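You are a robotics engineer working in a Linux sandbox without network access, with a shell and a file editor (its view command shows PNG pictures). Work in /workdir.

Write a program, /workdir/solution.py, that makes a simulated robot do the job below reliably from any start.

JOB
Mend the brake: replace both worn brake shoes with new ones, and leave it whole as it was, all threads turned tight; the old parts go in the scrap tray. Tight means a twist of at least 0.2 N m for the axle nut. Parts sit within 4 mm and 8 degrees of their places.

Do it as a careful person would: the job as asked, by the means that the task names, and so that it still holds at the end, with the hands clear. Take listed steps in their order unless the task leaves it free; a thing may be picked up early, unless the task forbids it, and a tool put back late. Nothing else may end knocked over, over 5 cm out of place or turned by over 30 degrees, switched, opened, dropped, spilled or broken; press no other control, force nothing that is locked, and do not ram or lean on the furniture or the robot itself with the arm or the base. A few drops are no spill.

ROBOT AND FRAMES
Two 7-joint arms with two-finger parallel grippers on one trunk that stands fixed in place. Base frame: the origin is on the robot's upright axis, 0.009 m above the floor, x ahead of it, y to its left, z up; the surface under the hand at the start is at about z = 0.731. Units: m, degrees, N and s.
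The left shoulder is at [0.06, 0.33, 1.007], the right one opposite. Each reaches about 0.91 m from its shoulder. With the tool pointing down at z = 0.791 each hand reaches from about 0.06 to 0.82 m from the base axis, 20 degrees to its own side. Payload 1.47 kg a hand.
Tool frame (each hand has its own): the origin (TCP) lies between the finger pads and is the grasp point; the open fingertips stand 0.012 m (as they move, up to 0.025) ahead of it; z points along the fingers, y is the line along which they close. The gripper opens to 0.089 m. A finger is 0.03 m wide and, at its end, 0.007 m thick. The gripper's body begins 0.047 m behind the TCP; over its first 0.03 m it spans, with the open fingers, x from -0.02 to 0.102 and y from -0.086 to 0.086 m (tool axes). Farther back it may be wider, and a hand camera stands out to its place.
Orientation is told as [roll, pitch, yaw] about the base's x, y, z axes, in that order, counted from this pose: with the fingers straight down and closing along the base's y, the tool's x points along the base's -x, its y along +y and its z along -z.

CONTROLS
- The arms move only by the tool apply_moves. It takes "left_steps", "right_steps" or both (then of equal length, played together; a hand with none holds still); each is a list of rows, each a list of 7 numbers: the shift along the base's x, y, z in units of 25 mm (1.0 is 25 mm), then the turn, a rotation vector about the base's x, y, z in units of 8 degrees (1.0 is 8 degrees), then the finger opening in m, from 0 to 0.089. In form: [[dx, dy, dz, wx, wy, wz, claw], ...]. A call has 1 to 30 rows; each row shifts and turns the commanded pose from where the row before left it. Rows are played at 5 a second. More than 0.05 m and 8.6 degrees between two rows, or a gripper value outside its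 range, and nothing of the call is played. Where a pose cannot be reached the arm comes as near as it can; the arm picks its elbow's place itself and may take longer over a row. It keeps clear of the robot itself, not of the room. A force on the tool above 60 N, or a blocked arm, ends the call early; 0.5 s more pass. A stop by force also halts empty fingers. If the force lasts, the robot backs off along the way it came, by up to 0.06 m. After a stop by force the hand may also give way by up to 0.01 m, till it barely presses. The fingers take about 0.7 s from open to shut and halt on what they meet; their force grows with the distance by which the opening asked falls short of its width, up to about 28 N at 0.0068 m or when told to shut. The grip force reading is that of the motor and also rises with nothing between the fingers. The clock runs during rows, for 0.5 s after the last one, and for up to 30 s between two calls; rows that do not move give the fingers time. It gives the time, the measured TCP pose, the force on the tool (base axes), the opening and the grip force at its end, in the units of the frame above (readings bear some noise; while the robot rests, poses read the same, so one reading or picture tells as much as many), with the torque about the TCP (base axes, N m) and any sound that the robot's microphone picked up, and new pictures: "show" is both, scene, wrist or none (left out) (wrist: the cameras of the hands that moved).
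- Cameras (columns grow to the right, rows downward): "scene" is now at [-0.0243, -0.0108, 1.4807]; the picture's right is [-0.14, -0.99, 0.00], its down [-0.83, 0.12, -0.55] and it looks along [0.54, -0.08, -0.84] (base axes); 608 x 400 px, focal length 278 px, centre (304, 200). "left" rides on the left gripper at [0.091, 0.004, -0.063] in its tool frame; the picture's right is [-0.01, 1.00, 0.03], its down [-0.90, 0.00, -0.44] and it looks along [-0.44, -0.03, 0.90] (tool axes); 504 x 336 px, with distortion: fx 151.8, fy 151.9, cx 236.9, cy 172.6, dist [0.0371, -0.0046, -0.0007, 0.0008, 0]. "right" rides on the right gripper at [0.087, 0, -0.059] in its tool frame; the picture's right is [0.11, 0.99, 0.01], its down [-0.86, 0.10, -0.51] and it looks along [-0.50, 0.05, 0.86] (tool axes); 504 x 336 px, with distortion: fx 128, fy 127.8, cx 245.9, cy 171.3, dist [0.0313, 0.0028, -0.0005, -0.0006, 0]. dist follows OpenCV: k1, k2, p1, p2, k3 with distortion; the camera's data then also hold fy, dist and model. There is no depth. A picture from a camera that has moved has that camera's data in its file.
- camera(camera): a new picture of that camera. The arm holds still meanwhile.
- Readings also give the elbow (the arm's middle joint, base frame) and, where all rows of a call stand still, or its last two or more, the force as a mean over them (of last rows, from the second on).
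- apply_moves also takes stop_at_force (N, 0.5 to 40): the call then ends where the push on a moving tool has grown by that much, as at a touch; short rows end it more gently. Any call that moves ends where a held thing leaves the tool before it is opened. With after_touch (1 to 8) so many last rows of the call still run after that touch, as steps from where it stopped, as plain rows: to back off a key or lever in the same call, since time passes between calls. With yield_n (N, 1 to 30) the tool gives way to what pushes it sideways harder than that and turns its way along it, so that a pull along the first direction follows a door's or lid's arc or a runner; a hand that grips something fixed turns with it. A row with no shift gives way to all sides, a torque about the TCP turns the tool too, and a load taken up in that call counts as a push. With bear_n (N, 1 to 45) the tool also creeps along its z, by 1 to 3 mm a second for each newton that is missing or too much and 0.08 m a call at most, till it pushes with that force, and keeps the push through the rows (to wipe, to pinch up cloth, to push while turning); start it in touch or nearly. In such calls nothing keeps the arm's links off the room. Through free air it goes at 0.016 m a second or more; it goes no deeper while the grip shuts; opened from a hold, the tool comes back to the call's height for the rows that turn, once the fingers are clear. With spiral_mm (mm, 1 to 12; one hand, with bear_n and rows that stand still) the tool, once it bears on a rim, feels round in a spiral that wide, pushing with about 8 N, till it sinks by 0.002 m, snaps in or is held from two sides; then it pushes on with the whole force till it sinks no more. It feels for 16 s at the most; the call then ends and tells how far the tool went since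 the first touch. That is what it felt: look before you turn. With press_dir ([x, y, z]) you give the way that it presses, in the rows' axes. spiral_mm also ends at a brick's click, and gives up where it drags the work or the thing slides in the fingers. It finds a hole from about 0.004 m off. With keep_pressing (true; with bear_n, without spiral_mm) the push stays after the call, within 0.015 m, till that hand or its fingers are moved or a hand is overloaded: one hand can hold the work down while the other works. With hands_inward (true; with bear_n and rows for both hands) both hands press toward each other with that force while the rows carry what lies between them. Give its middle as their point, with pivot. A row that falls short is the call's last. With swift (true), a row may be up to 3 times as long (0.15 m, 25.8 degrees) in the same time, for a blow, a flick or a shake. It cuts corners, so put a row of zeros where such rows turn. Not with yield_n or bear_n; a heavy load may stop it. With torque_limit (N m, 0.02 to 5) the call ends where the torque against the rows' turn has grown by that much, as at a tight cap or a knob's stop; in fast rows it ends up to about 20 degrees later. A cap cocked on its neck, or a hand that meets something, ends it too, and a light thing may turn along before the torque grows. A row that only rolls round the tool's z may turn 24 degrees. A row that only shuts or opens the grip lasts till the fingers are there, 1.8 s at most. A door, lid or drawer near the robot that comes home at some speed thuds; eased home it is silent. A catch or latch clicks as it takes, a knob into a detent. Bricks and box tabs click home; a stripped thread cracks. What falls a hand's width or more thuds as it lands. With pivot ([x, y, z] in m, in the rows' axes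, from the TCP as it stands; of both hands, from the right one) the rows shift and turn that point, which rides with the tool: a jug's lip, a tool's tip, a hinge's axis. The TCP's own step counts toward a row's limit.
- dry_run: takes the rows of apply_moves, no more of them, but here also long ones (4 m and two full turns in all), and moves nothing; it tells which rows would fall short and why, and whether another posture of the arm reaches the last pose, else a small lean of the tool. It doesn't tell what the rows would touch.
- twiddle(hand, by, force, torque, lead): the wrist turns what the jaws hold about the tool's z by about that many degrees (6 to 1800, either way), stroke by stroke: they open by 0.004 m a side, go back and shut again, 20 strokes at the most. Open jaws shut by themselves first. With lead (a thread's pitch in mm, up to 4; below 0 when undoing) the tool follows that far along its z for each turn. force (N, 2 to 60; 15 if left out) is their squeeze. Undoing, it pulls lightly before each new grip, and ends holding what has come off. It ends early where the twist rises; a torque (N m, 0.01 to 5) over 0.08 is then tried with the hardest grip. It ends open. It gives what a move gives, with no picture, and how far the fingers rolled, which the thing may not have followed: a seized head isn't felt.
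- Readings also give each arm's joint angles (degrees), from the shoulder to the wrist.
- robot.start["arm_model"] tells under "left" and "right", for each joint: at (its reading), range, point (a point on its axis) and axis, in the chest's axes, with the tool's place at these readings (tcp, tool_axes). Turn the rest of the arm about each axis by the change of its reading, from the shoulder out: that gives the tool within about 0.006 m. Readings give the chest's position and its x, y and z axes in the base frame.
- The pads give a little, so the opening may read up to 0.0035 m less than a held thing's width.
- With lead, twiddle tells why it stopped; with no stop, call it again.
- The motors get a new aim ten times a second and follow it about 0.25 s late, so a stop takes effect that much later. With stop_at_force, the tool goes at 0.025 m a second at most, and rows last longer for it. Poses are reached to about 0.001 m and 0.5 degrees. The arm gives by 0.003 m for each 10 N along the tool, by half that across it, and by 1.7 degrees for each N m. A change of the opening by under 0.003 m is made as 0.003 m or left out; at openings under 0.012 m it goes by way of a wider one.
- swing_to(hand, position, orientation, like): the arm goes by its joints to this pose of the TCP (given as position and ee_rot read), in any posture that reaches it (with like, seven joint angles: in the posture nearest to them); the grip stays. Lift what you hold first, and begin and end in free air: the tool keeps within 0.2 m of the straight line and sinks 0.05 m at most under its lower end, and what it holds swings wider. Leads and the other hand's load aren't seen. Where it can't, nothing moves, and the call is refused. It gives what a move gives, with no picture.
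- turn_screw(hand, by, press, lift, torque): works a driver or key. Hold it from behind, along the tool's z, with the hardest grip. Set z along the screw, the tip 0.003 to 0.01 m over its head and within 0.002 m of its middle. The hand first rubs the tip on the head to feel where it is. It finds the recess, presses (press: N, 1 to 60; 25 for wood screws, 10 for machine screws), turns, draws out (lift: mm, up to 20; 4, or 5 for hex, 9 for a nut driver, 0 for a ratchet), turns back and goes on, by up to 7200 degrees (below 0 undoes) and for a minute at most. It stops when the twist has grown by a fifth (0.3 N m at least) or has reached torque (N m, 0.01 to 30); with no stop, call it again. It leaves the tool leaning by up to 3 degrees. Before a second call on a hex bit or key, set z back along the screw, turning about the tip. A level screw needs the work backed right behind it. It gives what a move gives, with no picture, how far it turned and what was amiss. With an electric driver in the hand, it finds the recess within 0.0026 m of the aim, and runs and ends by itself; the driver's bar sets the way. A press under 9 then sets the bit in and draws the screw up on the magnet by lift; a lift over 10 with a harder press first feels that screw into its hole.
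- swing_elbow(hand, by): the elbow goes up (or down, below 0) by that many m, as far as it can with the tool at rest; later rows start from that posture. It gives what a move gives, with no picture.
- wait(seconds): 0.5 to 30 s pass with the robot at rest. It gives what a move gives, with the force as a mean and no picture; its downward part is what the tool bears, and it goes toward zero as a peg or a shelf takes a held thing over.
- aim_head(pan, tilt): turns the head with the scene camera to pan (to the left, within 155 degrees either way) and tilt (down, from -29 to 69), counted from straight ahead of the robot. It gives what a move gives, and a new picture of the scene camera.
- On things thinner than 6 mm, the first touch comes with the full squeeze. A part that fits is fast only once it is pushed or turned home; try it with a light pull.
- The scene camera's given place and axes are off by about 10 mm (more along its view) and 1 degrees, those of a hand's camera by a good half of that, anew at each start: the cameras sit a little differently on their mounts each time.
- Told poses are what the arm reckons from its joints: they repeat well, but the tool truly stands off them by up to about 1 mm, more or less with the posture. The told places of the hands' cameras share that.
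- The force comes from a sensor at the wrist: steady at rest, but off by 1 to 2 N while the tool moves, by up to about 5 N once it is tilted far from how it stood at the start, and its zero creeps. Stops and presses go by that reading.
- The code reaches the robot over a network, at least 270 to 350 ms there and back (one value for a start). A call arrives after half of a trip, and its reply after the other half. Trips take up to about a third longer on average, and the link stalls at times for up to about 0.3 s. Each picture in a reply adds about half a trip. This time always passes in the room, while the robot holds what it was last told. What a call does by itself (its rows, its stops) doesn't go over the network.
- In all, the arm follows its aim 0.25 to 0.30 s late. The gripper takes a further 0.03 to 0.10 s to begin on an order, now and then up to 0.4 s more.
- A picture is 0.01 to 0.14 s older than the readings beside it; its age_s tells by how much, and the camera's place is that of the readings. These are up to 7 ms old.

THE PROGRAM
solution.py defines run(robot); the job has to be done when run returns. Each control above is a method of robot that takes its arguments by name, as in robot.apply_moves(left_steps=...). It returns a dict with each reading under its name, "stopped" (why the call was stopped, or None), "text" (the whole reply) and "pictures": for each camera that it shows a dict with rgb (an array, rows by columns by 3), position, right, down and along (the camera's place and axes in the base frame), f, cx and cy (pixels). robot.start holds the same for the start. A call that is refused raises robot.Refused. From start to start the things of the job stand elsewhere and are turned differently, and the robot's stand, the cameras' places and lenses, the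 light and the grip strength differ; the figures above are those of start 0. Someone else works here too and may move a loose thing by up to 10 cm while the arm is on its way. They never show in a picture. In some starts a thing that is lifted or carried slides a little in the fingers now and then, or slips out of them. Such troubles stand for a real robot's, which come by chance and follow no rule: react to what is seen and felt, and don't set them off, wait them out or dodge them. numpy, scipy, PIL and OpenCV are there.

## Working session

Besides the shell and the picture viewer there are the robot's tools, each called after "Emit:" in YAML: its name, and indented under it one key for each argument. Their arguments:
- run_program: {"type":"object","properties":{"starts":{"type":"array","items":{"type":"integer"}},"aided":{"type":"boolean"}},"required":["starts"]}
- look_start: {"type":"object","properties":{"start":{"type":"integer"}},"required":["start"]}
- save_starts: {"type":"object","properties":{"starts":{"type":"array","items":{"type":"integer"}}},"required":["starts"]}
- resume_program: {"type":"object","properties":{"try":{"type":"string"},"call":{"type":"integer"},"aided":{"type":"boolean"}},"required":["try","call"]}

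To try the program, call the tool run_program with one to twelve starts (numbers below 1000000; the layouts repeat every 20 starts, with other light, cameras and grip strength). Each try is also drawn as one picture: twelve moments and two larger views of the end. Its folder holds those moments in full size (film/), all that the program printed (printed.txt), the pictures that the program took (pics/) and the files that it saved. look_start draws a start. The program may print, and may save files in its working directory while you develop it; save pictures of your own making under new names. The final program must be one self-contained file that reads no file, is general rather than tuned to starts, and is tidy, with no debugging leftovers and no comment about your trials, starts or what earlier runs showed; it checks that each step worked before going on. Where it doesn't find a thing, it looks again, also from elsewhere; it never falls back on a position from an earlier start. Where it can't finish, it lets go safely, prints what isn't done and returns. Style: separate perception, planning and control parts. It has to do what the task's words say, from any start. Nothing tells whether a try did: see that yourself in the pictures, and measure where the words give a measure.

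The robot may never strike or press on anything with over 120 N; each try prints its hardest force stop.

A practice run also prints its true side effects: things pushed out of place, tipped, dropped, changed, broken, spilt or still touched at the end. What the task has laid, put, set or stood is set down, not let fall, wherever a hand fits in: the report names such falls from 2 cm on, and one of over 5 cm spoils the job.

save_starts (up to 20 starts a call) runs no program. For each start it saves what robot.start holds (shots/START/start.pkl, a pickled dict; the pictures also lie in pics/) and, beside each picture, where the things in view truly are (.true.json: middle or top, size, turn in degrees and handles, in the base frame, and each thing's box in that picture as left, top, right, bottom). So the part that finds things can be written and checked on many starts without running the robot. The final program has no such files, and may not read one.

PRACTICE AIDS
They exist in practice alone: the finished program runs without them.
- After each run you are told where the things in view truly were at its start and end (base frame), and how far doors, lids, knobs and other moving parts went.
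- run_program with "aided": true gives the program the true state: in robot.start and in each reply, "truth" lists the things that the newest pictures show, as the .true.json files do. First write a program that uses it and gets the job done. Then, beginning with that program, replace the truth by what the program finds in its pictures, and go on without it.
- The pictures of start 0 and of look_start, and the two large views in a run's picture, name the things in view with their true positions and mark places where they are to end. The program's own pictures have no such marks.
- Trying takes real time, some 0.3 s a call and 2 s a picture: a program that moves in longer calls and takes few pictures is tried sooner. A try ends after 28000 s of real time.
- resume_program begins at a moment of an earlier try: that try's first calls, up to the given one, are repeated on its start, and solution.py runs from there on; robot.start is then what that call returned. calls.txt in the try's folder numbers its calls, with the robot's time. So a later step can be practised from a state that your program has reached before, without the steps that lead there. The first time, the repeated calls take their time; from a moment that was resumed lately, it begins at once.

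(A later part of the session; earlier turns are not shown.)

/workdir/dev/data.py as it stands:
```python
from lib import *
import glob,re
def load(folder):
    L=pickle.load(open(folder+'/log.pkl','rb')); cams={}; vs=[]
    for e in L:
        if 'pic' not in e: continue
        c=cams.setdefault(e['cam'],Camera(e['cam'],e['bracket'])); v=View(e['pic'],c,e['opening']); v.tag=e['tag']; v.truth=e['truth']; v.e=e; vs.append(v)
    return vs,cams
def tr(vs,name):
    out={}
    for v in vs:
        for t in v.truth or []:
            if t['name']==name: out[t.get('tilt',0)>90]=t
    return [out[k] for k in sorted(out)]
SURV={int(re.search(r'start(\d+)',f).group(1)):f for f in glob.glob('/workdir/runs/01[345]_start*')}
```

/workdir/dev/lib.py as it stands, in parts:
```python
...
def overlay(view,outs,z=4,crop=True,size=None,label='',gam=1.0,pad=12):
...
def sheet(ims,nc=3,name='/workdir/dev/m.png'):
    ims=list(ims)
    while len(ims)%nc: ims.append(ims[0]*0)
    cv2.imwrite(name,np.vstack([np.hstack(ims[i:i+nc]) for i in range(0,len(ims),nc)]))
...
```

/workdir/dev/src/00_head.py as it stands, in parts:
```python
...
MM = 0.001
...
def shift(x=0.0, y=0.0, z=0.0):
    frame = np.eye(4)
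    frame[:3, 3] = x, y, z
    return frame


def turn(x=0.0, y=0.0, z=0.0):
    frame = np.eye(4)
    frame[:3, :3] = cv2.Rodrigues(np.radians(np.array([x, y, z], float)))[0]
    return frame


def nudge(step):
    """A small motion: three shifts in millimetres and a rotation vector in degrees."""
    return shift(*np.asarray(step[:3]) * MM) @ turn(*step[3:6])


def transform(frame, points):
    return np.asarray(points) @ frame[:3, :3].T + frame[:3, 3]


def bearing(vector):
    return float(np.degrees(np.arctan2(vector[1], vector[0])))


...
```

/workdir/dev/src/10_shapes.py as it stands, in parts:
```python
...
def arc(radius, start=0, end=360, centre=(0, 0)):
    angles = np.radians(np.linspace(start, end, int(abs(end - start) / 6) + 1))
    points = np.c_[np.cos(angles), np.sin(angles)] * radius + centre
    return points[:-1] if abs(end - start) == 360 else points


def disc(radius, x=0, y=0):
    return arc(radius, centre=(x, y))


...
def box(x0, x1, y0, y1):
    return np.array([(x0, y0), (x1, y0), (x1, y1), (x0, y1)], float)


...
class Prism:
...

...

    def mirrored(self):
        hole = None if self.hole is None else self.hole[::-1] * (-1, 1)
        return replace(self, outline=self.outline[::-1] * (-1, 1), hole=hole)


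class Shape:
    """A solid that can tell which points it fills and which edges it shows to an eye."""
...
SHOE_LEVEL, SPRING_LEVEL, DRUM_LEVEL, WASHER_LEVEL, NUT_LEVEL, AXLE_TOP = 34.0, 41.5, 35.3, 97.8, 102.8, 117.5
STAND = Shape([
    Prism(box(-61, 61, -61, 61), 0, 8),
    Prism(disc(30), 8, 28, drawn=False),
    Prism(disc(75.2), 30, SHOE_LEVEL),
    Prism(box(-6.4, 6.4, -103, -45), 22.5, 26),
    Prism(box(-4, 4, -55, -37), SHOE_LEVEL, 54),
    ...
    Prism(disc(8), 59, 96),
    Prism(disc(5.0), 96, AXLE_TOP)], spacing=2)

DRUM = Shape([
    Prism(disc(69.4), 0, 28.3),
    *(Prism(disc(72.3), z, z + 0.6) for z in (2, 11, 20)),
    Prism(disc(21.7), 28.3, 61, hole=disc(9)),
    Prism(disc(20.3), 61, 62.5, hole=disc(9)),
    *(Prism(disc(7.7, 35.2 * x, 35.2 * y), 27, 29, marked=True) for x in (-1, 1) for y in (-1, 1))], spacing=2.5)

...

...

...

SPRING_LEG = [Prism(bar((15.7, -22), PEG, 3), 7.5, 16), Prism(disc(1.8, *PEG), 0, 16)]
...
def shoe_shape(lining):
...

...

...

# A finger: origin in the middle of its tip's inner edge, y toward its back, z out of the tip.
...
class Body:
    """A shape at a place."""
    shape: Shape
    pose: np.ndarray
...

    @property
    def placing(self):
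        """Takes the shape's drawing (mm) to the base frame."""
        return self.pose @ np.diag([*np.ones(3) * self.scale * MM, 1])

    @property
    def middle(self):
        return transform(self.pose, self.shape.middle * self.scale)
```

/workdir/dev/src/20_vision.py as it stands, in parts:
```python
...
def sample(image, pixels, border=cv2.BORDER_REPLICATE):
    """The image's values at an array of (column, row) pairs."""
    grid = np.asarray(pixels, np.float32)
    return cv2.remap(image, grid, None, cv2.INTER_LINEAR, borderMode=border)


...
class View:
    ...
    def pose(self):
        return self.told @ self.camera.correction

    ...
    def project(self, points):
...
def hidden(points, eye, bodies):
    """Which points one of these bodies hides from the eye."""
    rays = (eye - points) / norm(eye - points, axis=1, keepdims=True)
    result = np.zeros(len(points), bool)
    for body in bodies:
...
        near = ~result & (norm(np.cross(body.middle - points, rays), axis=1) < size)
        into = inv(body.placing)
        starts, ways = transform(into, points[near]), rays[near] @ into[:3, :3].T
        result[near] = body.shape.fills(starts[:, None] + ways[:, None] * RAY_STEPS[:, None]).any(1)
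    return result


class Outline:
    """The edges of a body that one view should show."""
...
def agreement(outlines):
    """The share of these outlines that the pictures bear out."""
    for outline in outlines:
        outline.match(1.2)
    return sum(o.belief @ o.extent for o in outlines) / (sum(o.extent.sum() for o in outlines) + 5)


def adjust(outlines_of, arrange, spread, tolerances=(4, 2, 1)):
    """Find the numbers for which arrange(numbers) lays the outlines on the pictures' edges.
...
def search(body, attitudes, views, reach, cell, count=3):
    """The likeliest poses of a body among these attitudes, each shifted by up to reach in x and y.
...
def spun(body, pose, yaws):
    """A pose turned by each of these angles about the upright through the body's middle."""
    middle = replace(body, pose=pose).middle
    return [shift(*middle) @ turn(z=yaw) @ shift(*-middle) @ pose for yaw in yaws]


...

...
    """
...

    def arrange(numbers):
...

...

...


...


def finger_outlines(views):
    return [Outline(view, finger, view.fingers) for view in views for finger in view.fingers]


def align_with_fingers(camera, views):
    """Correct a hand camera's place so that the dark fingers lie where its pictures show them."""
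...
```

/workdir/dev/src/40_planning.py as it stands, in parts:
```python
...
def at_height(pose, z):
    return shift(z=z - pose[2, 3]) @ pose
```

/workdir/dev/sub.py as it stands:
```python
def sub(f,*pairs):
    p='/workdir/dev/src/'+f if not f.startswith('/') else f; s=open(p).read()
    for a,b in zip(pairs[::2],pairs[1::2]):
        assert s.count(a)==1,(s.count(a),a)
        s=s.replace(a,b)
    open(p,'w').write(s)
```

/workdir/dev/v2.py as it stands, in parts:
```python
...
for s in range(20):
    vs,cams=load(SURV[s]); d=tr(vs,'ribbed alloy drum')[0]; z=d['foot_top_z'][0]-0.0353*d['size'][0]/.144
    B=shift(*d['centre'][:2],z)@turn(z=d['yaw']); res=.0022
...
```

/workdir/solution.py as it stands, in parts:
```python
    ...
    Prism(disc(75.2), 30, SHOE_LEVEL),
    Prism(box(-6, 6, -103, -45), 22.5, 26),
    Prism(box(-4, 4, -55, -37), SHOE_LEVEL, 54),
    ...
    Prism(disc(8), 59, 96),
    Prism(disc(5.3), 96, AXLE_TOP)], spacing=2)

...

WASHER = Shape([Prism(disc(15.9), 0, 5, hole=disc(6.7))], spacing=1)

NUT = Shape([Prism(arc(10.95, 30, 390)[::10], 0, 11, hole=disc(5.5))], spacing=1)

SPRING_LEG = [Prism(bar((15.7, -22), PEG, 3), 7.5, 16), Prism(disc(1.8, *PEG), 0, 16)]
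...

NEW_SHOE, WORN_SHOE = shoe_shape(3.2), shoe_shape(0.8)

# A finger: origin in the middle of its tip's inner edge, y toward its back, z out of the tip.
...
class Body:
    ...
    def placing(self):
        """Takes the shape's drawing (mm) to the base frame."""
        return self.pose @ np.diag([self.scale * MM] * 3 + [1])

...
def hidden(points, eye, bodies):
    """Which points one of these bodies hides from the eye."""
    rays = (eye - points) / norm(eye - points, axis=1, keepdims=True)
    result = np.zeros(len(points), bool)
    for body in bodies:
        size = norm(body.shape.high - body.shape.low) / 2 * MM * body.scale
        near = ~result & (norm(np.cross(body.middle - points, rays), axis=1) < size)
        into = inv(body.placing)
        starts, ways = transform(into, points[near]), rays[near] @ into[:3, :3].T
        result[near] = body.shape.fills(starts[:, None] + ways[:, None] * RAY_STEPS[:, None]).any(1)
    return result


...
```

View /workdir/dev/m.png

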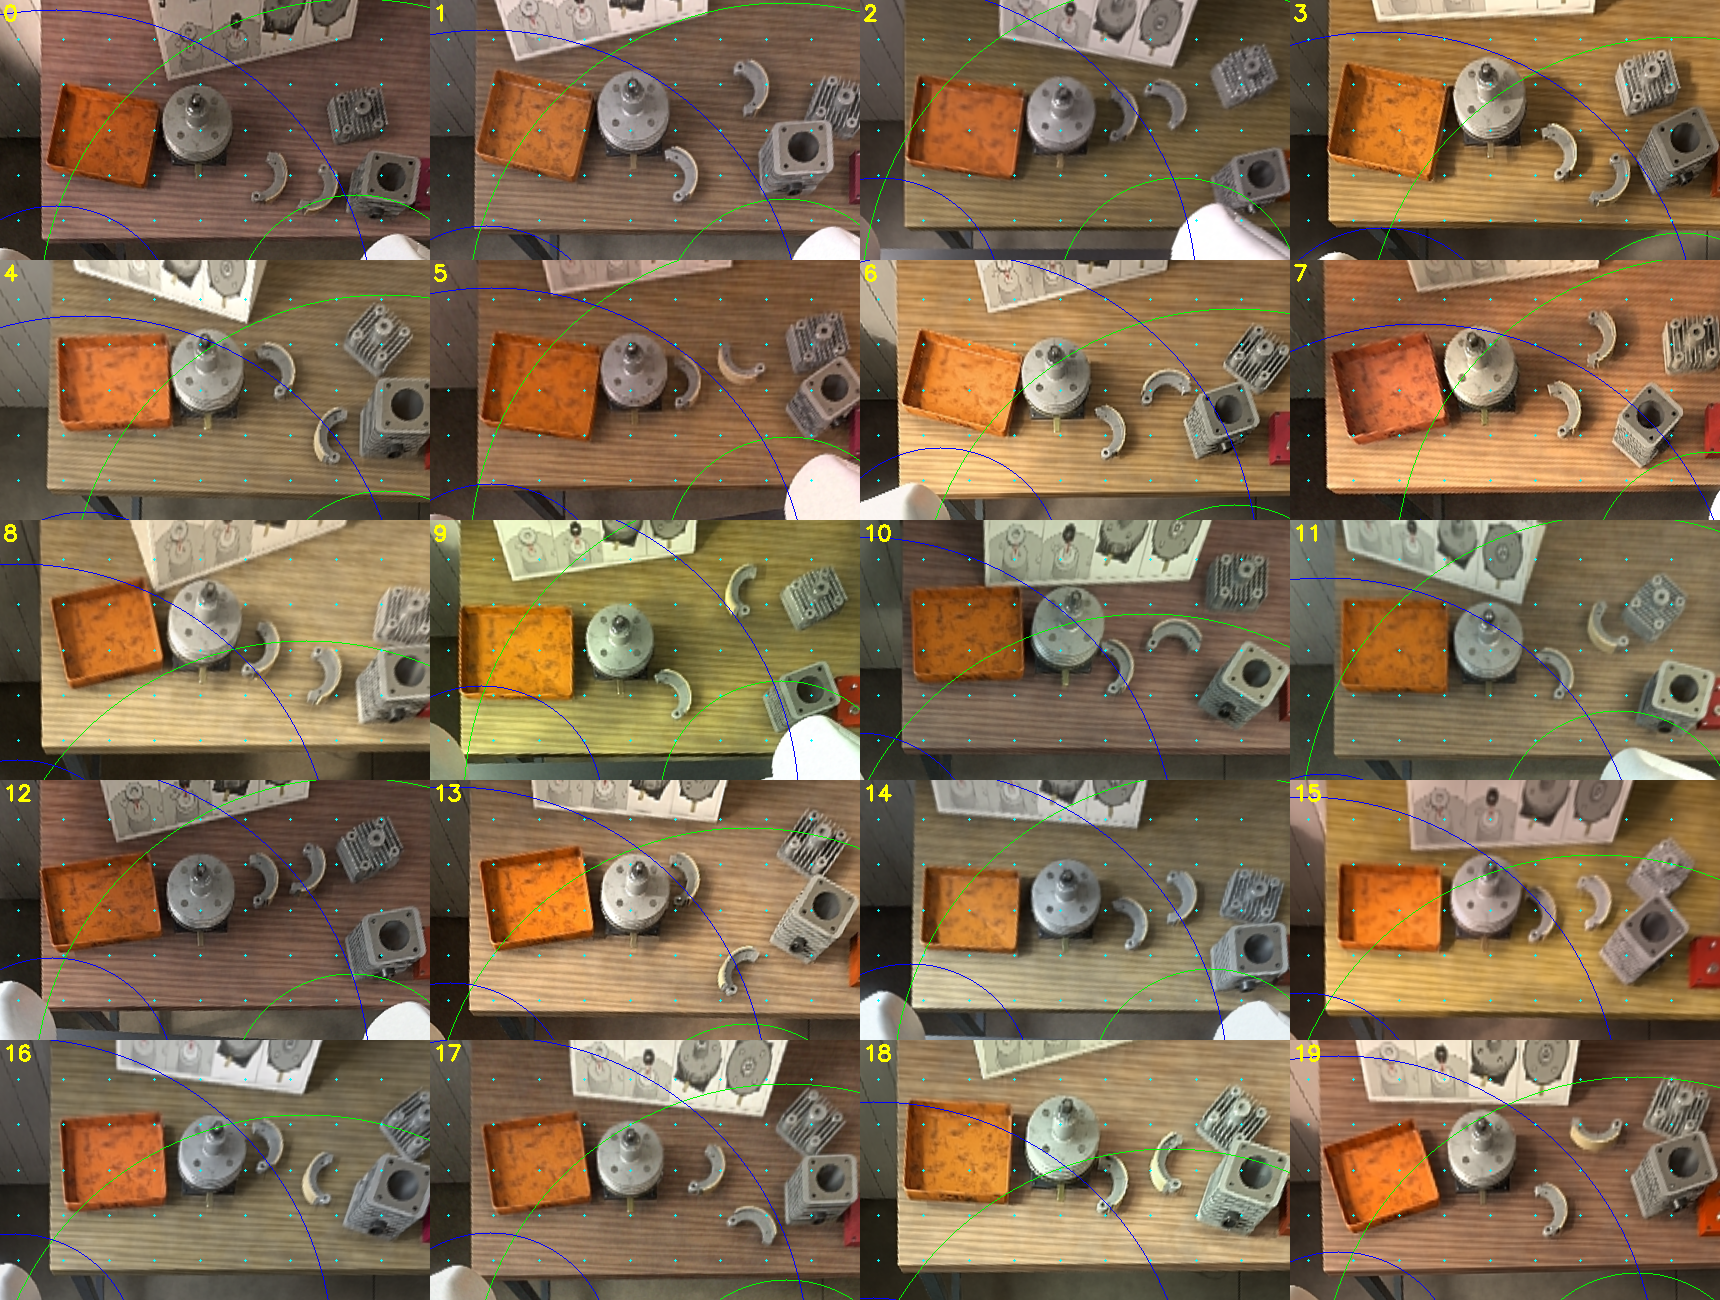

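```bash
cd /workdir/dev && python - <<'E'
from sub import sub
sub('10_shapes.py',
"Prism(box(-6, 6, -103, -45), 22.5, 26)","Prism(box(-6.4, 6.4, -103, -45), 22.5, 26)",
"Prism(disc(5.3), 96, AXLE_TOP)","Prism(disc(5.0), 96, AXLE_TOP)",
"Prism(disc(69.6), 0, 28.3)","Prism(disc(69.4), 0, 28.3)",
"27, 28.6, marked=True)","27, 29, marked=True)",
"WASHER = Shape([Prism(disc(15.9), 0, 5, hole=disc(6.7))], spacing=1)",
"WASHER = Shape([Prism(disc(15.4), 0, 5, hole=disc(6.7))], spacing=1)",
"NUT = Shape([Prism(arc(10.95, 30, 390)[::10], 0, 11, hole=disc(5.5))], spacing=1)\n",
"""NUT = Shape([Prism(arc(10.7, 30, 390)[::10], 0, 11, hole=disc(5.5))], spacing=1)

CLOSED_BRAKE = Shape([
    *STAND.prisms[:4], STAND.prisms[-1],
    *(prism.raised(DRUM_LEVEL) for prism in DRUM.prisms),
    *(prism.raised(WASHER_LEVEL) for prism in WASHER.prisms),
    Prism(disc(10.5), NUT_LEVEL, AXLE_TOP - 1.5, drawn=False)], spacing=2.5)
""",
"""    def mirrored(self):
        hole =""","""    def raised(self, by):
        return replace(self, foot=self.foot + by, top=self.top + by)

    def mirrored(self):
        hole =""",
"NEW_SHOE, WORN_SHOE = shoe_shape(3.2), shoe_shape(0.8)\n",
"""NEW_SHOE, WORN_SHOE = shoe_shape(3.2), shoe_shape(0.6)

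TRAY_FLOOR = 4.0
TRAY = Shape([
    Prism(box(-110, 110, -91, 91), 0, 28, hole=box(-107, 107, -88, 88)),
    Prism(box(-109, 109, -90, 90), 0, TRAY_FLOOR, drawn=False)], spacing=4)
""",
"""    scale: float = 1.0
""","""    scale: float = 1.0  # one factor, or one for each axis
""",
"np.diag([self.scale * MM] * 3 + [1])","np.diag([*np.ones(3) * self.scale * MM, 1])")
sub('20_vision.py',"size = norm(body.shape.high - body.shape.low) / 2 * MM * body.scale","size = norm((body.shape.high - body.shape.low) * body.scale) / 2 * MM",
"def finger_outlines(views):",'''def refine(body, views, others, spread, tolerances=(4, 2, 1)):
    """Move a body onto its edges in the views, about its middle. Returns the agreement.

    spread: the expected shifts (mm) along its axes and turns about them.
    """
    middle = shift(*body.shape.middle * body.scale)
    start = body.pose @ middle

    def arrange(numbers):
        body.pose = start @ nudge(numbers) @ inv(middle)

    def outlines():
        return [Outline(view, body, others) for view in views]

    adjust(outlines, arrange, spread, tolerances)
    return agreement(outlines())


def best_fit(body, poses, views, others, spread, tolerances=(2, 1)):
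    """The best that comes of refining a body from each of these poses: its agreement and its pose."""
    trials = [replace(body, pose=pose) for pose in poses]
    others = [other for other in others if other is not body]
    scores = [refine(trial, views, others, spread, tolerances) for trial in trials]
    return max(scores), trials[np.argmax(scores)].pose


def finger_outlines(views):''')
E
cat > v3.py <<'E'
# calibrate all survey runs the way the program will, cache the result
from data import *
def calibrate(brake,camera,views,spread):
    start,scale,C=brake.pose,brake.scale,camera.correction
    def arrange(n):
        camera.correction=C@nudge(n[:6]); brake.pose=start@nudge([*n[6:9],0,0,n[9]]); brake.scale=scale*(1+n[10])
    outs=lambda:[Outline(v,brake) for v in views]
    adjust(lambda:outs()+finger_outlines(views),arrange,[3,3,4,.7,.7,.7,*spread],(3,1.5,1))
    return agreement(outs())
for s in range(int(sys.argv[1]),20,2):
    t=time.time(); vs,cams=load(SURV[s]); d=tr(vs,'ribbed alloy drum')[0]
    b=Body(CLOSED_BRAKE,shift(0.52,0,0.74)@turn(z=-90),0.965)
    a,b.pose=best_fit(b,search(b,spun(b,b.pose,range(-30,31,10)),vs[:1],0.35,0.003),vs[:1],[],[4,4,4,.1,.1,6])
    rep=lambda tag,a:print(s,tag,'%.2f'%a,(b.pose[:3,3]-[*d['centre'][:2],z])*1000,'%.1f %.3f'%(bearing(b.pose[:3,0])-d['yaw'],b.scale/(d['size'][0]/.144)),'%.1fs'%(time.time()-t))
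    V=[v for v in vs if v.camera.name=='left']; z=np.mean([t[0] for t in V[-1].e['touch']])/1000+0.0003
    rep('head',a)
    align_with_fingers(cams['left'],V)
    a,b.pose=best_fit(b,search(b,spun(b,b.pose,range(-15,16,5)),V[:2],0.06,0.002,1),V,[],[4,4,8,.1,.1,3],(5,3)); 
    rep('free',calibrate(b,cams['left'],V,[3,3,5,2,.03]))
    b.pose=at_height(b.pose,z); rep('touch',calibrate(b,cams['left'],V,[2,2,.1,1,.02]))
    V=[v for v in vs if v.camera.name=='right']; align_with_fingers(cams['right'],V); P=b.pose
    rep('right',calibrate(b,cams['right'],V,[1,1,.5,.2,.001]))
    if 'touch' in V[-1].e: print('   right touch',np.mean([t[0] for t in V[-1].e['touch']])+.3-z*1000)
    pickle.dump((P,b.scale,{k:c.correction for k,c in cams.items()}),open(f'/tmp/cal{s}.pkl','wb'))
E
export OMP_NUM_THREADS=1; python v3.py 0 > /tmp/a0 2>&1 & python v3.py 1 > /tmp/a1 2>&1; wait; cat /tmp/a0 /tmp/a1
```

```text
0 head 0.49 [-25.86   4.68  12.43] 0.2 0.972 1.0s
0 free 0.48 [ 0.32  0.87 -0.07] 0.2 1.003 3.5s
0 touch 0.48 [ 0.32  0.87 -0.02] 0.2 1.003 4.1s
0 right 0.45 [-0.11  0.59 -0.65] 0.4 1.004 5.9s
   right touch 0.10000000000002274
2 head 0.51 [ 4.57  2.28 -1.97] -0.1 0.986 0.8s
2 free 0.47 [-0.11  0.21  0.14] -0.4 1.002 3.3s
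2 touch 0.47 [-0.11  0.21  0.04] -0.4 1.003 3.8s
2 right 0.52 [-0.24  0.88 -0.01] -0.2 1.001 5.3s
   right touch -0.07499999999993179
4 head 0.38 [ -3.56 -15.72   3.4 ] 1.2 0.972 0.8s
4 free 0.55 [0.35 0.52 0.12] 0.1 1.006 3.1s
4 touch 0.55 [0.36 0.51 0.03] 0.1 1.006 3.7s
4 right 0.49 [-0.18  1.05  0.31] 0.1 1.006 5.2s
   right touch 0.22499999999990905
6 head 0.46 [-3.55  7.16 -5.19] 0.1 1.000 0.8s
6 free 0.51 [0.47 0.8  0.1 ] -0.0 1.001 3.2s
6 touch 0.51 [0.48 0.8  0.03] -0.0 1.001 3.8s
6 right 0.51 [1.04 0.73 0.11] 0.1 1.002 5.4s
   right touch 0.12500000000022737
8 head 0.33 [23.09  2.29 -1.63] 5.9 0.965 0.8s
8 free 0.49 [ 0.13  0.72 -0.06] -0.4 1.006 3.5s
8 touch 0.49 [ 0.13  0.72 -0.03] -0.4 1.006 4.1s
8 right 0.48 [-0.37  1.67 -0.16] -0.4 1.006 4.6s
10 head 0.45 [-6.21 -2.51 18.61] 0.3 0.986 0.9s
10 free 0.26 [-5.75  1.49 13.16] 2.6 0.990 3.8s
10 touch 0.54 [-0.6  -0.59 -0.05] -0.2 1.004 4.8s
10 right 0.56 [-0.11  0.64  0.45] -0.2 1.003 6.5s
   right touch 0.14999999999986358
12 head 0.49 [6.05 0.62 3.6 ] -0.5 1.014 1.1s
12 free 0.48 [ 1.08 -0.19 -0.22] 0.1 1.009 3.5s
12 touch 0.48 [ 1.07 -0.18 -0.06] 0.0 1.009 4.2s
12 right 0.55 [ 0.1   0.11 -0.65] 0.3 1.006 6.0s
   right touch -0.47500000000002274
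14 head 0.46 [ -3.77 -10.32  -0.99] -0.1 0.965 1.1s
14 free 0.52 [-0.28 -0.5   0.41] 0.6 1.001 4.2s
14 touch 0.52 [-0.26 -0.52  0.16] 0.6 1.002 4.9s
14 right 0.49 [-1.39 -0.82 -1.37] 0.4 1.002 6.6s
   right touch -1.0500000000000682
16 head 0.44 [ 14.84 -14.34 -12.09] 1.7 1.029 1.0s
16 free 0.49 [0.29 0.33 0.47] -0.8 1.002 3.7s
16 touch 0.49 [0.31 0.32 0.17] -0.9 1.002 4.4s
16 right 0.46 [-0.02  0.42 -0.92] -0.8 1.003 6.2s
   right touch -0.4750000000001364
18 head 0.35 [16.02  6.69 12.24] 2.1 0.965 0.9s
18 free 0.50 [ 0.01  0.31 -0.02] 0.5 1.002 3.7s
18 touch 0.50 [ 0.01  0.31 -0.01] 0.5 1.002 4.3s
18 right 0.48 [ 0.93 -0.8   0.72] 0.3 1.003 6.1s
   right touch 0.45000000000015916
1 head 0.39 [ 7.92 -7.21  0.6 ] 0.2 0.965 1.1s
1 free 0.43 [ 0.3   0.08 -0.12] -0.4 1.005 3.8s
1 touch 0.43 [ 0.29  0.08 -0.03] -0.4 1.005 4.3s
1 right 0.52 [1.   0.39 0.16] -0.5 1.003 6.1s
   right touch 0.1750000000001819
3 head 0.38 [36.21 -3.22 -4.87] -0.7 0.993 0.9s
3 free 0.49 [-0.23 -0.11 -0.15] -0.4 1.004 3.3s
3 touch 0.49 [-0.24 -0.11 -0.06] -0.4 1.004 3.9s
3 right 0.53 [ 0.11 -0.2   0.44] -0.6 1.003 5.3s
   right touch 2.2737367544323206e-13
5 head 0.46 [  7.56 -11.81  -0.82] -0.1 1.037 0.8s
5 free 0.46 [ 0.63  0.22 -0.51] 0.4 1.011 3.3s
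5 touch 0.46 [ 0.61  0.25 -0.09] 0.3 1.010 4.0s
5 right 0.54 [ 0.23  0.19 -0.26] 0.4 1.008 5.7s
   right touch -0.2499999999998863
7 head 0.39 [ 9.52  5.04 11.46] 4.5 0.986 0.9s
7 free 0.55 [-0.36  0.18 -0.63] 0.5 1.007 3.3s
7 touch 0.55 [-0.38  0.19 -0.16] 0.5 1.005 3.9s
7 right 0.55 [ 0.24 -0.18  0.15] 0.3 1.004 5.5s
   right touch 0.14999999999997726
9 head 0.49 [-7.07 22.19 -0.2 ] -0.2 1.014 0.9s
9 free 0.42 [ 0.17  0.98 -0.29] -0.0 1.007 3.5s
9 touch 0.42 [ 0.16  0.99 -0.09] -0.0 1.007 4.2s
9 right 0.53 [0.57 1.26 0.76] 0.3 1.004 5.8s
   right touch 0.4500000000000455
11 head 0.45 [-14.03   7.3   -1.78] 0.5 0.972 0.9s
11 free 0.55 [-0.01 -0.56  0.16] 0.2 1.000 3.5s
11 touch 0.55 [-0.   -0.56  0.05] 0.2 1.001 4.1s
11 right 0.57 [ 0.64  0.08 -0.16] 0.2 1.000 5.8s
   right touch -0.47500000000002274
13 head 0.49 [ 3.99 -4.29 -2.03] -0.5 1.037 0.9s
13 free 0.47 [-0.19 -0.05 -0.35] -0.3 1.007 3.7s
13 touch 0.47 [-0.21 -0.04 -0.13] -0.3 1.007 4.4s
13 right 0.53 [ 0.32 -1.17 -0.1 ] -0.3 1.007 6.2s
   right touch 0.1999999999999318
15 head 0.42 [-5.07 15.55 -2.25] 1.2 0.979 1.1s
15 free 0.51 [-0.23  0.17  0.31] 0.3 1.009 4.3s
15 touch 0.51 [-0.22  0.17  0.08] 0.4 1.009 4.9s
15 right 0.49 [-0.15 -0.68  0.3 ] -0.2 1.008 6.5s
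   right touch 0.22499999999990905
17 head 0.46 [-4.73  0.21 -5.82] -0.2 1.037 0.9s
17 free 0.44 [-0.67  0.45 -0.03] -0.2 1.010 3.4s
17 touch 0.44 [-0.67  0.46 -0.  ] -0.2 1.010 4.0s
17 right 0.47 [-1.15  0.58 -0.3 ] -0.1 1.009 5.7s
   right touch -0.22500000000013642
19 head 0.46 [12.36 20.41 -4.92] 1.4 1.022 0.9s
19 free 0.49 [-0.    1.   -0.18] -0.1 1.004 3.4s
19 touch 0.49 [-0.01  1.   -0.05] -0.1 1.004 4.1s
19 right 0.54 [-0.05  0.67  0.24] -0.1 1.004 5.7s
   right touch 0.34999999999990905
```

```bash
cd /workdir/dev && cat >> data.py <<'E'
def calibrated(s):
    vs,cams=load(SURV[s]); P,sc,C=pickle.load(open(f'/workdir/dev/cache/cal{s}.pkl','rb'))
    for k in cams: cams[k].correction=C[k]
    return vs,Body(CLOSED_BRAKE,P,sc)
E
mkdir -p cache; cp /tmp/cal*.pkl cache/
cat > v4.py <<'E'
from data import *
ims=[]
for s in range(int(sys.argv[1]),20,2):
    vs,b=calibrated(s); M=[v for v in vs if v.tag=='map']; t=time.time()
    T=tr(vs,'scrap tray')[0]; res=[]
    for sx,sy in itertools.product((0.95,1,1.05),repeat=2):
        tray=Body(TRAY,b.pose@shift(-0.2,0),np.array([sx,sy,1]))
        res.append((*best_fit(tray,search(tray,spun(tray,tray.pose,range(-28,29,4)),M[:2],0.12,0.004,1),M[:2],[b],[4,4,.1,.1,.1,3]),tray.scale))
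    a,tray.pose,tray.scale=max(res,key=lambda r:r[0])
    P,S=tray.pose,tray.scale
    def arr(n): tray.pose=P@nudge([n[0],n[1],0,0,0,n[2]]); tray.scale=S+n[3:]
    mk=lambda:[Outline(v,tray,[b]) for v in M[:2]]
    adjust(mk,arr,[3,3,2,.03,.03,.05],(2,1)); o=mk()
    print(s,'tray %.2f %.2f'%(a,agreement(o)),(tray.middle[:2]-T['centre'][:2])*1000,'%.1f'%((bearing(tray.pose[:3,0])-T['yaw']+45)%90-45),tray.scale*(220,182,28),T['size'],'%.1fs'%(time.time()-t))
    ims.append(overlay(o[0].view,o[:1],size=380)); t=time.time(); shoes=[]
    for shape,T in zip((NEW_SHOE,NEW_SHOE.mirrored()),tr(vs,'new brake shoe')):
        sh=Body(shape,b.pose@shift(0.2,0)@shift(*-shape.middle[:2]),b.scale); sc=[]
        for p in search(sh,spun(sh,sh.pose,range(0,360,8)),M[2:],0.22,0.0025,4):
            a,p=best_fit(sh,[p],M[2:],[b],[3,3,.1,.1,.1,5]); c=transform(p,[0.032*b.scale*np.sign(shape.middle[0]),0,0])
            sc.append((round(float(a),2),((c[:2]-T['centre'][:2])*1000).round().tolist(),p))
        print('   shoe',[x[:2] for x in sc],'%.1fs'%(time.time()-t)); shoes.append(max(sc,key=lambda r:r[0])[2])
    pickle.dump((tray.pose,tray.scale,shoes),open(f'cache/things{s}.pkl','wb'))
sheet(ims,5,f'/tmp/m{sys.argv[1]}.png')
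E
export OMP_NUM_THREADS=1; python v4.py 0 > /tmp/a0 2>&1 & python v4.py 1 > /tmp/a1 2>&1; wait; cat /tmp/a0 /tmp/a1
```

```text
0 tray 0.42 0.49 [-0.23  0.06] 0.0 [213.6  180.56  27.28] [0.216, 0.181, 0.026] 1.8s
   shoe [(0.47, [-0.0, -1.0]), (0.38, [30.0, 102.0]), (0.36, [14.0, -7.0]), (0.37, [-8.0, 6.0])] 1.9s
   shoe [(0.47, [-1.0, -0.0]), (0.42, [-30.0, -106.0]), (0.37, [-41.0, -95.0]), (0.37, [-20.0, -110.0])] 3.7s
2 tray 0.40 0.42 [  1.83 -14.83] -0.3 [208.44 183.97  26.05] [0.237, 0.19, 0.027] 1.7s
   shoe [(0.51, [3.0, -0.0]), (0.42, [-29.0, 100.0]), (0.39, [-16.0, 103.0]), (0.37, [-7.0, -5.0])] 1.8s
   shoe [(0.51, [-0.0, -0.0]), (0.41, [31.0, -100.0]), (0.36, [-16.0, 3.0]), (0.36, [13.0, 3.0])] 3.6s
4 tray 0.47 0.47 [ 1.71 -0.79] 0.0 [232.71 181.07  26.85] [0.232, 0.18, 0.03] 1.9s
   shoe [(0.54, [-1.0, 1.0]), (0.41, [146.0, 103.0]), (0.4, [-11.0, 2.0]), (0.37, [136.0, 101.0])] 1.9s
   shoe [(0.5, [-0.0, -1.0]), (0.44, [-148.0, -102.0]), (0.4, [-135.0, -108.0]), (0.35, [-14.0, -4.0])] 3.7s
6 tray 0.39 0.46 [16.02 -0.7 ] 0.1 [227.91 192.41  25.92] [0.228, 0.168, 0.027] 1.9s
   shoe [(0.55, [1.0, 2.0]), (0.42, [-119.0, 96.0]), (0.41, [4.0, -9.0]), (0.39, [-10.0, 15.0])] 1.7s
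   shoe [(0.46, [119.0, -94.0]), (0.5, [-0.0, -1.0]), (0.43, [122.0, -107.0]), (0.38, [110.0, -83.0])] 3.6s
8 tray 0.40 0.44 [0.12 0.14] -0.6 [206.49 175.45  27.37] [0.208, 0.181, 0.027] 1.9s
   shoe [(0.52, [2.0, 0.0]), (0.46, [19.0, 139.0]), (0.43, [29.0, 141.0]), (0.4, [5.0, 143.0])] 1.9s
   shoe [(0.56, [-2.0, -0.0]), (0.42, [-19.0, -140.0]), (0.4, [-16.0, 4.0]), (0.38, [-32.0, -138.0])] 3.8s
10 tray 0.48 0.51 [-1.16  4.36] -0.2 [221.71 180.66  26.74] [0.231, 0.18, 0.029] 2.1s
   shoe [(0.53, [1.0, 2.0]), (0.48, [-92.0, 100.0]), (0.37, [-4.0, 15.0]), (0.4, [2.0, -8.0])] 2.1s
   shoe [(0.44, [93.0, -101.0]), (0.58, [-0.0, -1.0]), (0.37, [89.0, -88.0]), (0.43, [-11.0, -3.0])] 3.7s
12 tray 0.41 0.48 [1.55 0.67] -0.2 [235.49 170.42  27.81] [0.234, 0.169, 0.03] 1.9s
   shoe [(0.58, [0.0, -1.0]), (0.47, [-24.0, 96.0]), (0.43, [-8.0, 3.0]), (0.42, [-12.0, 101.0])] 1.8s
   shoe [(0.57, [-2.0, -1.0]), (0.47, [24.0, -98.0]), (0.4, [9.0, 3.0]), (0.43, [11.0, -92.0])] 3.6s
14 tray 0.52 0.53 [ 0.17 -0.09] 0.6 [212.15 174.04  26.36] [0.212, 0.174, 0.028] 1.8s
   shoe [(0.49, [0.0, -1.0]), (0.41, [-55.0, 106.0]), (0.37, [-12.0, 1.0]), (0.36, [-67.0, 104.0])] 1.8s
   shoe [(0.49, [-1.0, -2.0]), (0.41, [56.0, -109.0]), (0.38, [42.0, -106.0]), (0.33, [-17.0, -4.0])] 3.4s
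16 tray 0.46 0.55 [-0.42  0.55] -0.1 [219.07 183.67  29.81] [0.219, 0.183, 0.03] 2.8s
   shoe [(0.53, [-2.0, 1.0]), (0.43, [40.0, 123.0]), (0.43, [-13.0, -4.0]), (0.43, [9.0, 1.0])] 2.6s
   shoe [(0.49, [-44.0, -123.0]), (0.48, [-2.0, -1.0]), (0.45, [-33.0, -123.0]), (0.36, [9.0, 6.0])] 5.1s
18 tray 0.43 0.51 [0.39 0.77] -0.3 [218.09 186.21  27.99] [0.219, 0.188, 0.029] 1.8s
   shoe [(0.51, [0.0, 1.0]), (0.39, [-13.0, -4.0]), (0.37, [15.0, -1.0]), (0.38, [-61.0, 108.0])] 1.9s
   shoe [(0.43, [64.0, -108.0]), (0.4, [74.0, -110.0]), (0.39, [49.0, -112.0]), (0.46, [-0.0, -1.0])] 3.7s
1 tray 0.43 0.47 [ 2.45 -1.24] 0.2 [215.21 181.52  29.05] [0.215, 0.185, 0.03] 1.9s
   shoe [(0.52, [3.0, -1.0]), (0.46, [-167.0, 164.0]), (0.4, [-9.0, -1.0]), (0.41, [-156.0, 168.0])] 1.8s
   shoe [(0.56, [-0.0, -1.0]), (0.44, [172.0, -166.0]), (0.4, [159.0, -165.0]), (0.41, [10.0, 2.0])] 3.6s
3 tray 0.44 0.52 [ 2.34 -1.2 ] -0.5 [212.28 190.77  26.99] [0.216, 0.193, 0.027] 1.8s
   shoe [(0.48, [0.0, -2.0]), (0.44, [66.0, 107.0]), (0.38, [-10.0, 8.0]), (0.36, [10.0, -5.0])] 1.8s
   shoe [(0.4, [-69.0, -107.0]), (0.54, [-1.0, -1.0]), (0.38, [-77.0, -98.0]), (0.38, [-58.0, -112.0])] 3.6s
5 tray 0.42 0.44 [ 0.21 -0.81] -0.2 [233.69 193.62  26.39] [0.236, 0.195, 0.026] 1.9s
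   shoe [(0.56, [-0.0, -1.0]), (0.45, [-20.0, 113.0]), (0.41, [-7.0, 115.0]), (0.39, [-7.0, -14.0])] 1.8s
   shoe [(0.52, [-0.0, -1.0]), (0.48, [18.0, -115.0]), (0.41, [-10.0, 2.0]), (0.42, [13.0, -125.0])] 3.5s
7 tray 0.47 0.49 [0.23 0.2 ] 0.1 [207.64 181.52  29.1 ] [0.208, 0.182, 0.03] 1.8s
   shoe [(0.57, [1.0, -2.0]), (0.49, [-127.0, 104.0]), (0.44, [-114.0, 107.0]), (0.42, [-9.0, 3.0])] 1.8s
   shoe [(0.6, [-1.0, -1.0]), (0.47, [126.0, -107.0]), (0.43, [115.0, -102.0]), (0.43, [9.0, 0.0])] 3.5s
9 tray 0.38 0.42 [ 1.1  -1.63] -0.1 [231.58 184.67  26.53] [0.237, 0.189, 0.027] 1.9s
   shoe [(0.49, [1.0, 2.0]), (0.42, [-223.0, 147.0]), (0.37, [-212.0, 155.0]), (0.35, [11.0, -2.0])] 1.9s
   shoe [(0.51, [-1.0, -0.0]), (0.41, [226.0, -146.0]), (0.39, [234.0, -150.0]), (0.34, [10.0, 7.0])] 3.9s
11 tray 0.54 0.58 [-0.29  0.62] 0.2 [229.87 191.18  27.33] [0.23, 0.191, 0.028] 1.8s
   shoe [(0.57, [-2.0, 1.0]), (0.48, [-75.0, 123.0]), (0.43, [-64.0, 128.0]), (0.45, [-10.0, -4.0])] 1.8s
   shoe [(0.57, [-1.0, -1.0]), (0.49, [71.0, -123.0]), (0.43, [84.0, -121.0]), (0.43, [-12.0, -2.0])] 3.5s
13 tray 0.40 0.42 [-0.11 -0.28] -0.1 [213.73 174.    26.74] [0.215, 0.176, 0.027] 1.8s
   shoe [(0.56, [-1.0, 1.0]), (0.47, [167.0, 134.0]), (0.44, [-10.0, 4.0]), (0.4, [179.0, 140.0])] 1.8s
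   shoe [(0.47, [-169.0, -134.0]), (0.53, [0.0, -2.0]), (0.42, [-155.0, -146.0]), (0.42, [-179.0, -132.0])] 3.5s
15 tray 0.40 0.49 [ 0.5  -0.24] -0.2 [219.32 169.06  25.54] [0.221, 0.17, 0.026] 1.8s
   shoe [(0.4, [-51.0, 112.0]), (0.49, [1.0, -1.0]), (0.34, [-62.0, 111.0]), (0.38, [-39.0, 119.0])] 1.8s
   shoe [(0.5, [-1.0, -1.0]), (0.24, [-12.0, -28.0]), (0.32, [-16.0, -2.0]), (0.38, [52.0, -114.0])] 3.7s
17 tray 0.40 0.44 [ 0.4  -0.92] -0.3 [207.73 185.49  25.09] [0.209, 0.184, 0.026] 1.8s
   shoe [(0.49, [1.0, 1.0]), (0.41, [94.0, 113.0]), (0.35, [107.0, 111.0]), (0.35, [85.0, 117.0])] 1.8s
   shoe [(0.46, [-2.0, 0.0]), (0.43, [-95.0, -110.0]), (0.36, [7.0, -1.0]), (0.37, [-103.0, -123.0])] 3.6s
19 tray 0.39 0.49 [0.27 0.17] -0.2 [203.69 176.5   27.31] [0.204, 0.176, 0.029] 2.0s
   shoe [(0.54, [0.0, -0.0]), (0.45, [-165.0, 84.0]), (0.41, [1.0, -11.0]), (0.42, [-155.0, 90.0])] 1.8s
   shoe [(0.55, [-1.0, -1.0]), (0.45, [166.0, -82.0]), (0.39, [168.0, -96.0]), (0.39, [11.0, 6.0])] 3.6s
```

View /tmp/m1.png

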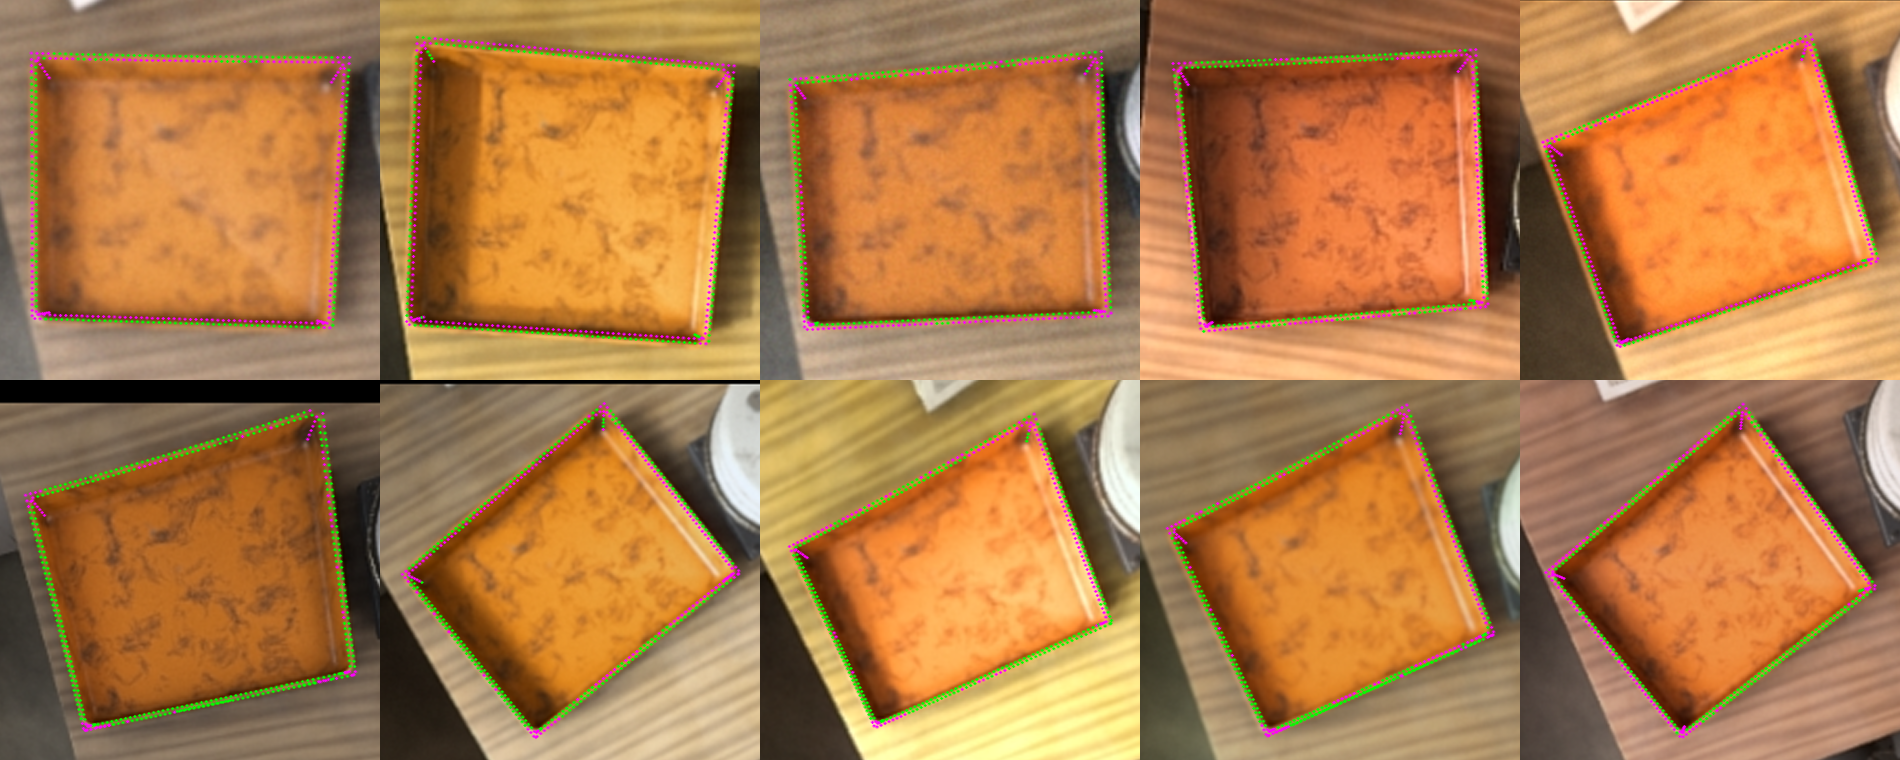

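```bash
cd /workdir/dev && cat > v5.py <<'E'
from data import *
ims=[]; res=.002
G=lambda a,s:cv2.GaussianBlur(a,(0,0),s)
for s in map(int,sys.argv[1:]):
    vs,b=calibrated(s); M=[v for v in vs if v.tag=='map']
    g=np.stack(np.meshgrid(np.arange(-220,250)*res,-np.arange(-110,150)*res),-1); g=transform(b.pose,np.insert(g,2,0,2))
    for v in M[:3:2]:
        im=sample(v.image,v.project(g),cv2.BORDER_CONSTANT); L=np.log(G(im,1)+8); l=L.mean(2); c=G(L-l[...,None],1)
        gx,gy=cv2.Sobel(l,cv2.CV_32F,1,0)/8,cv2.Sobel(l,cv2.CV_32F,0,1)/8
        ex,ey=np.sqrt(G(gx*gx,2)),np.sqrt(G(gy*gy,2))
        ims+=[im[:,:,::-1],128+c[:,:,::-1]*200,np.stack([ey*0,ey*5000,ex*5000],-1),cv2.applyColorMap(np.clip((c[...,0]-c[...,2])*110,0,255).astype('u1'),cv2.COLORMAP_TURBO)]
sheet([np.clip(i,0,255).astype('u1') for i in ims],4)
E
python v5.py 0 7 14
```

```text
(no output)
```

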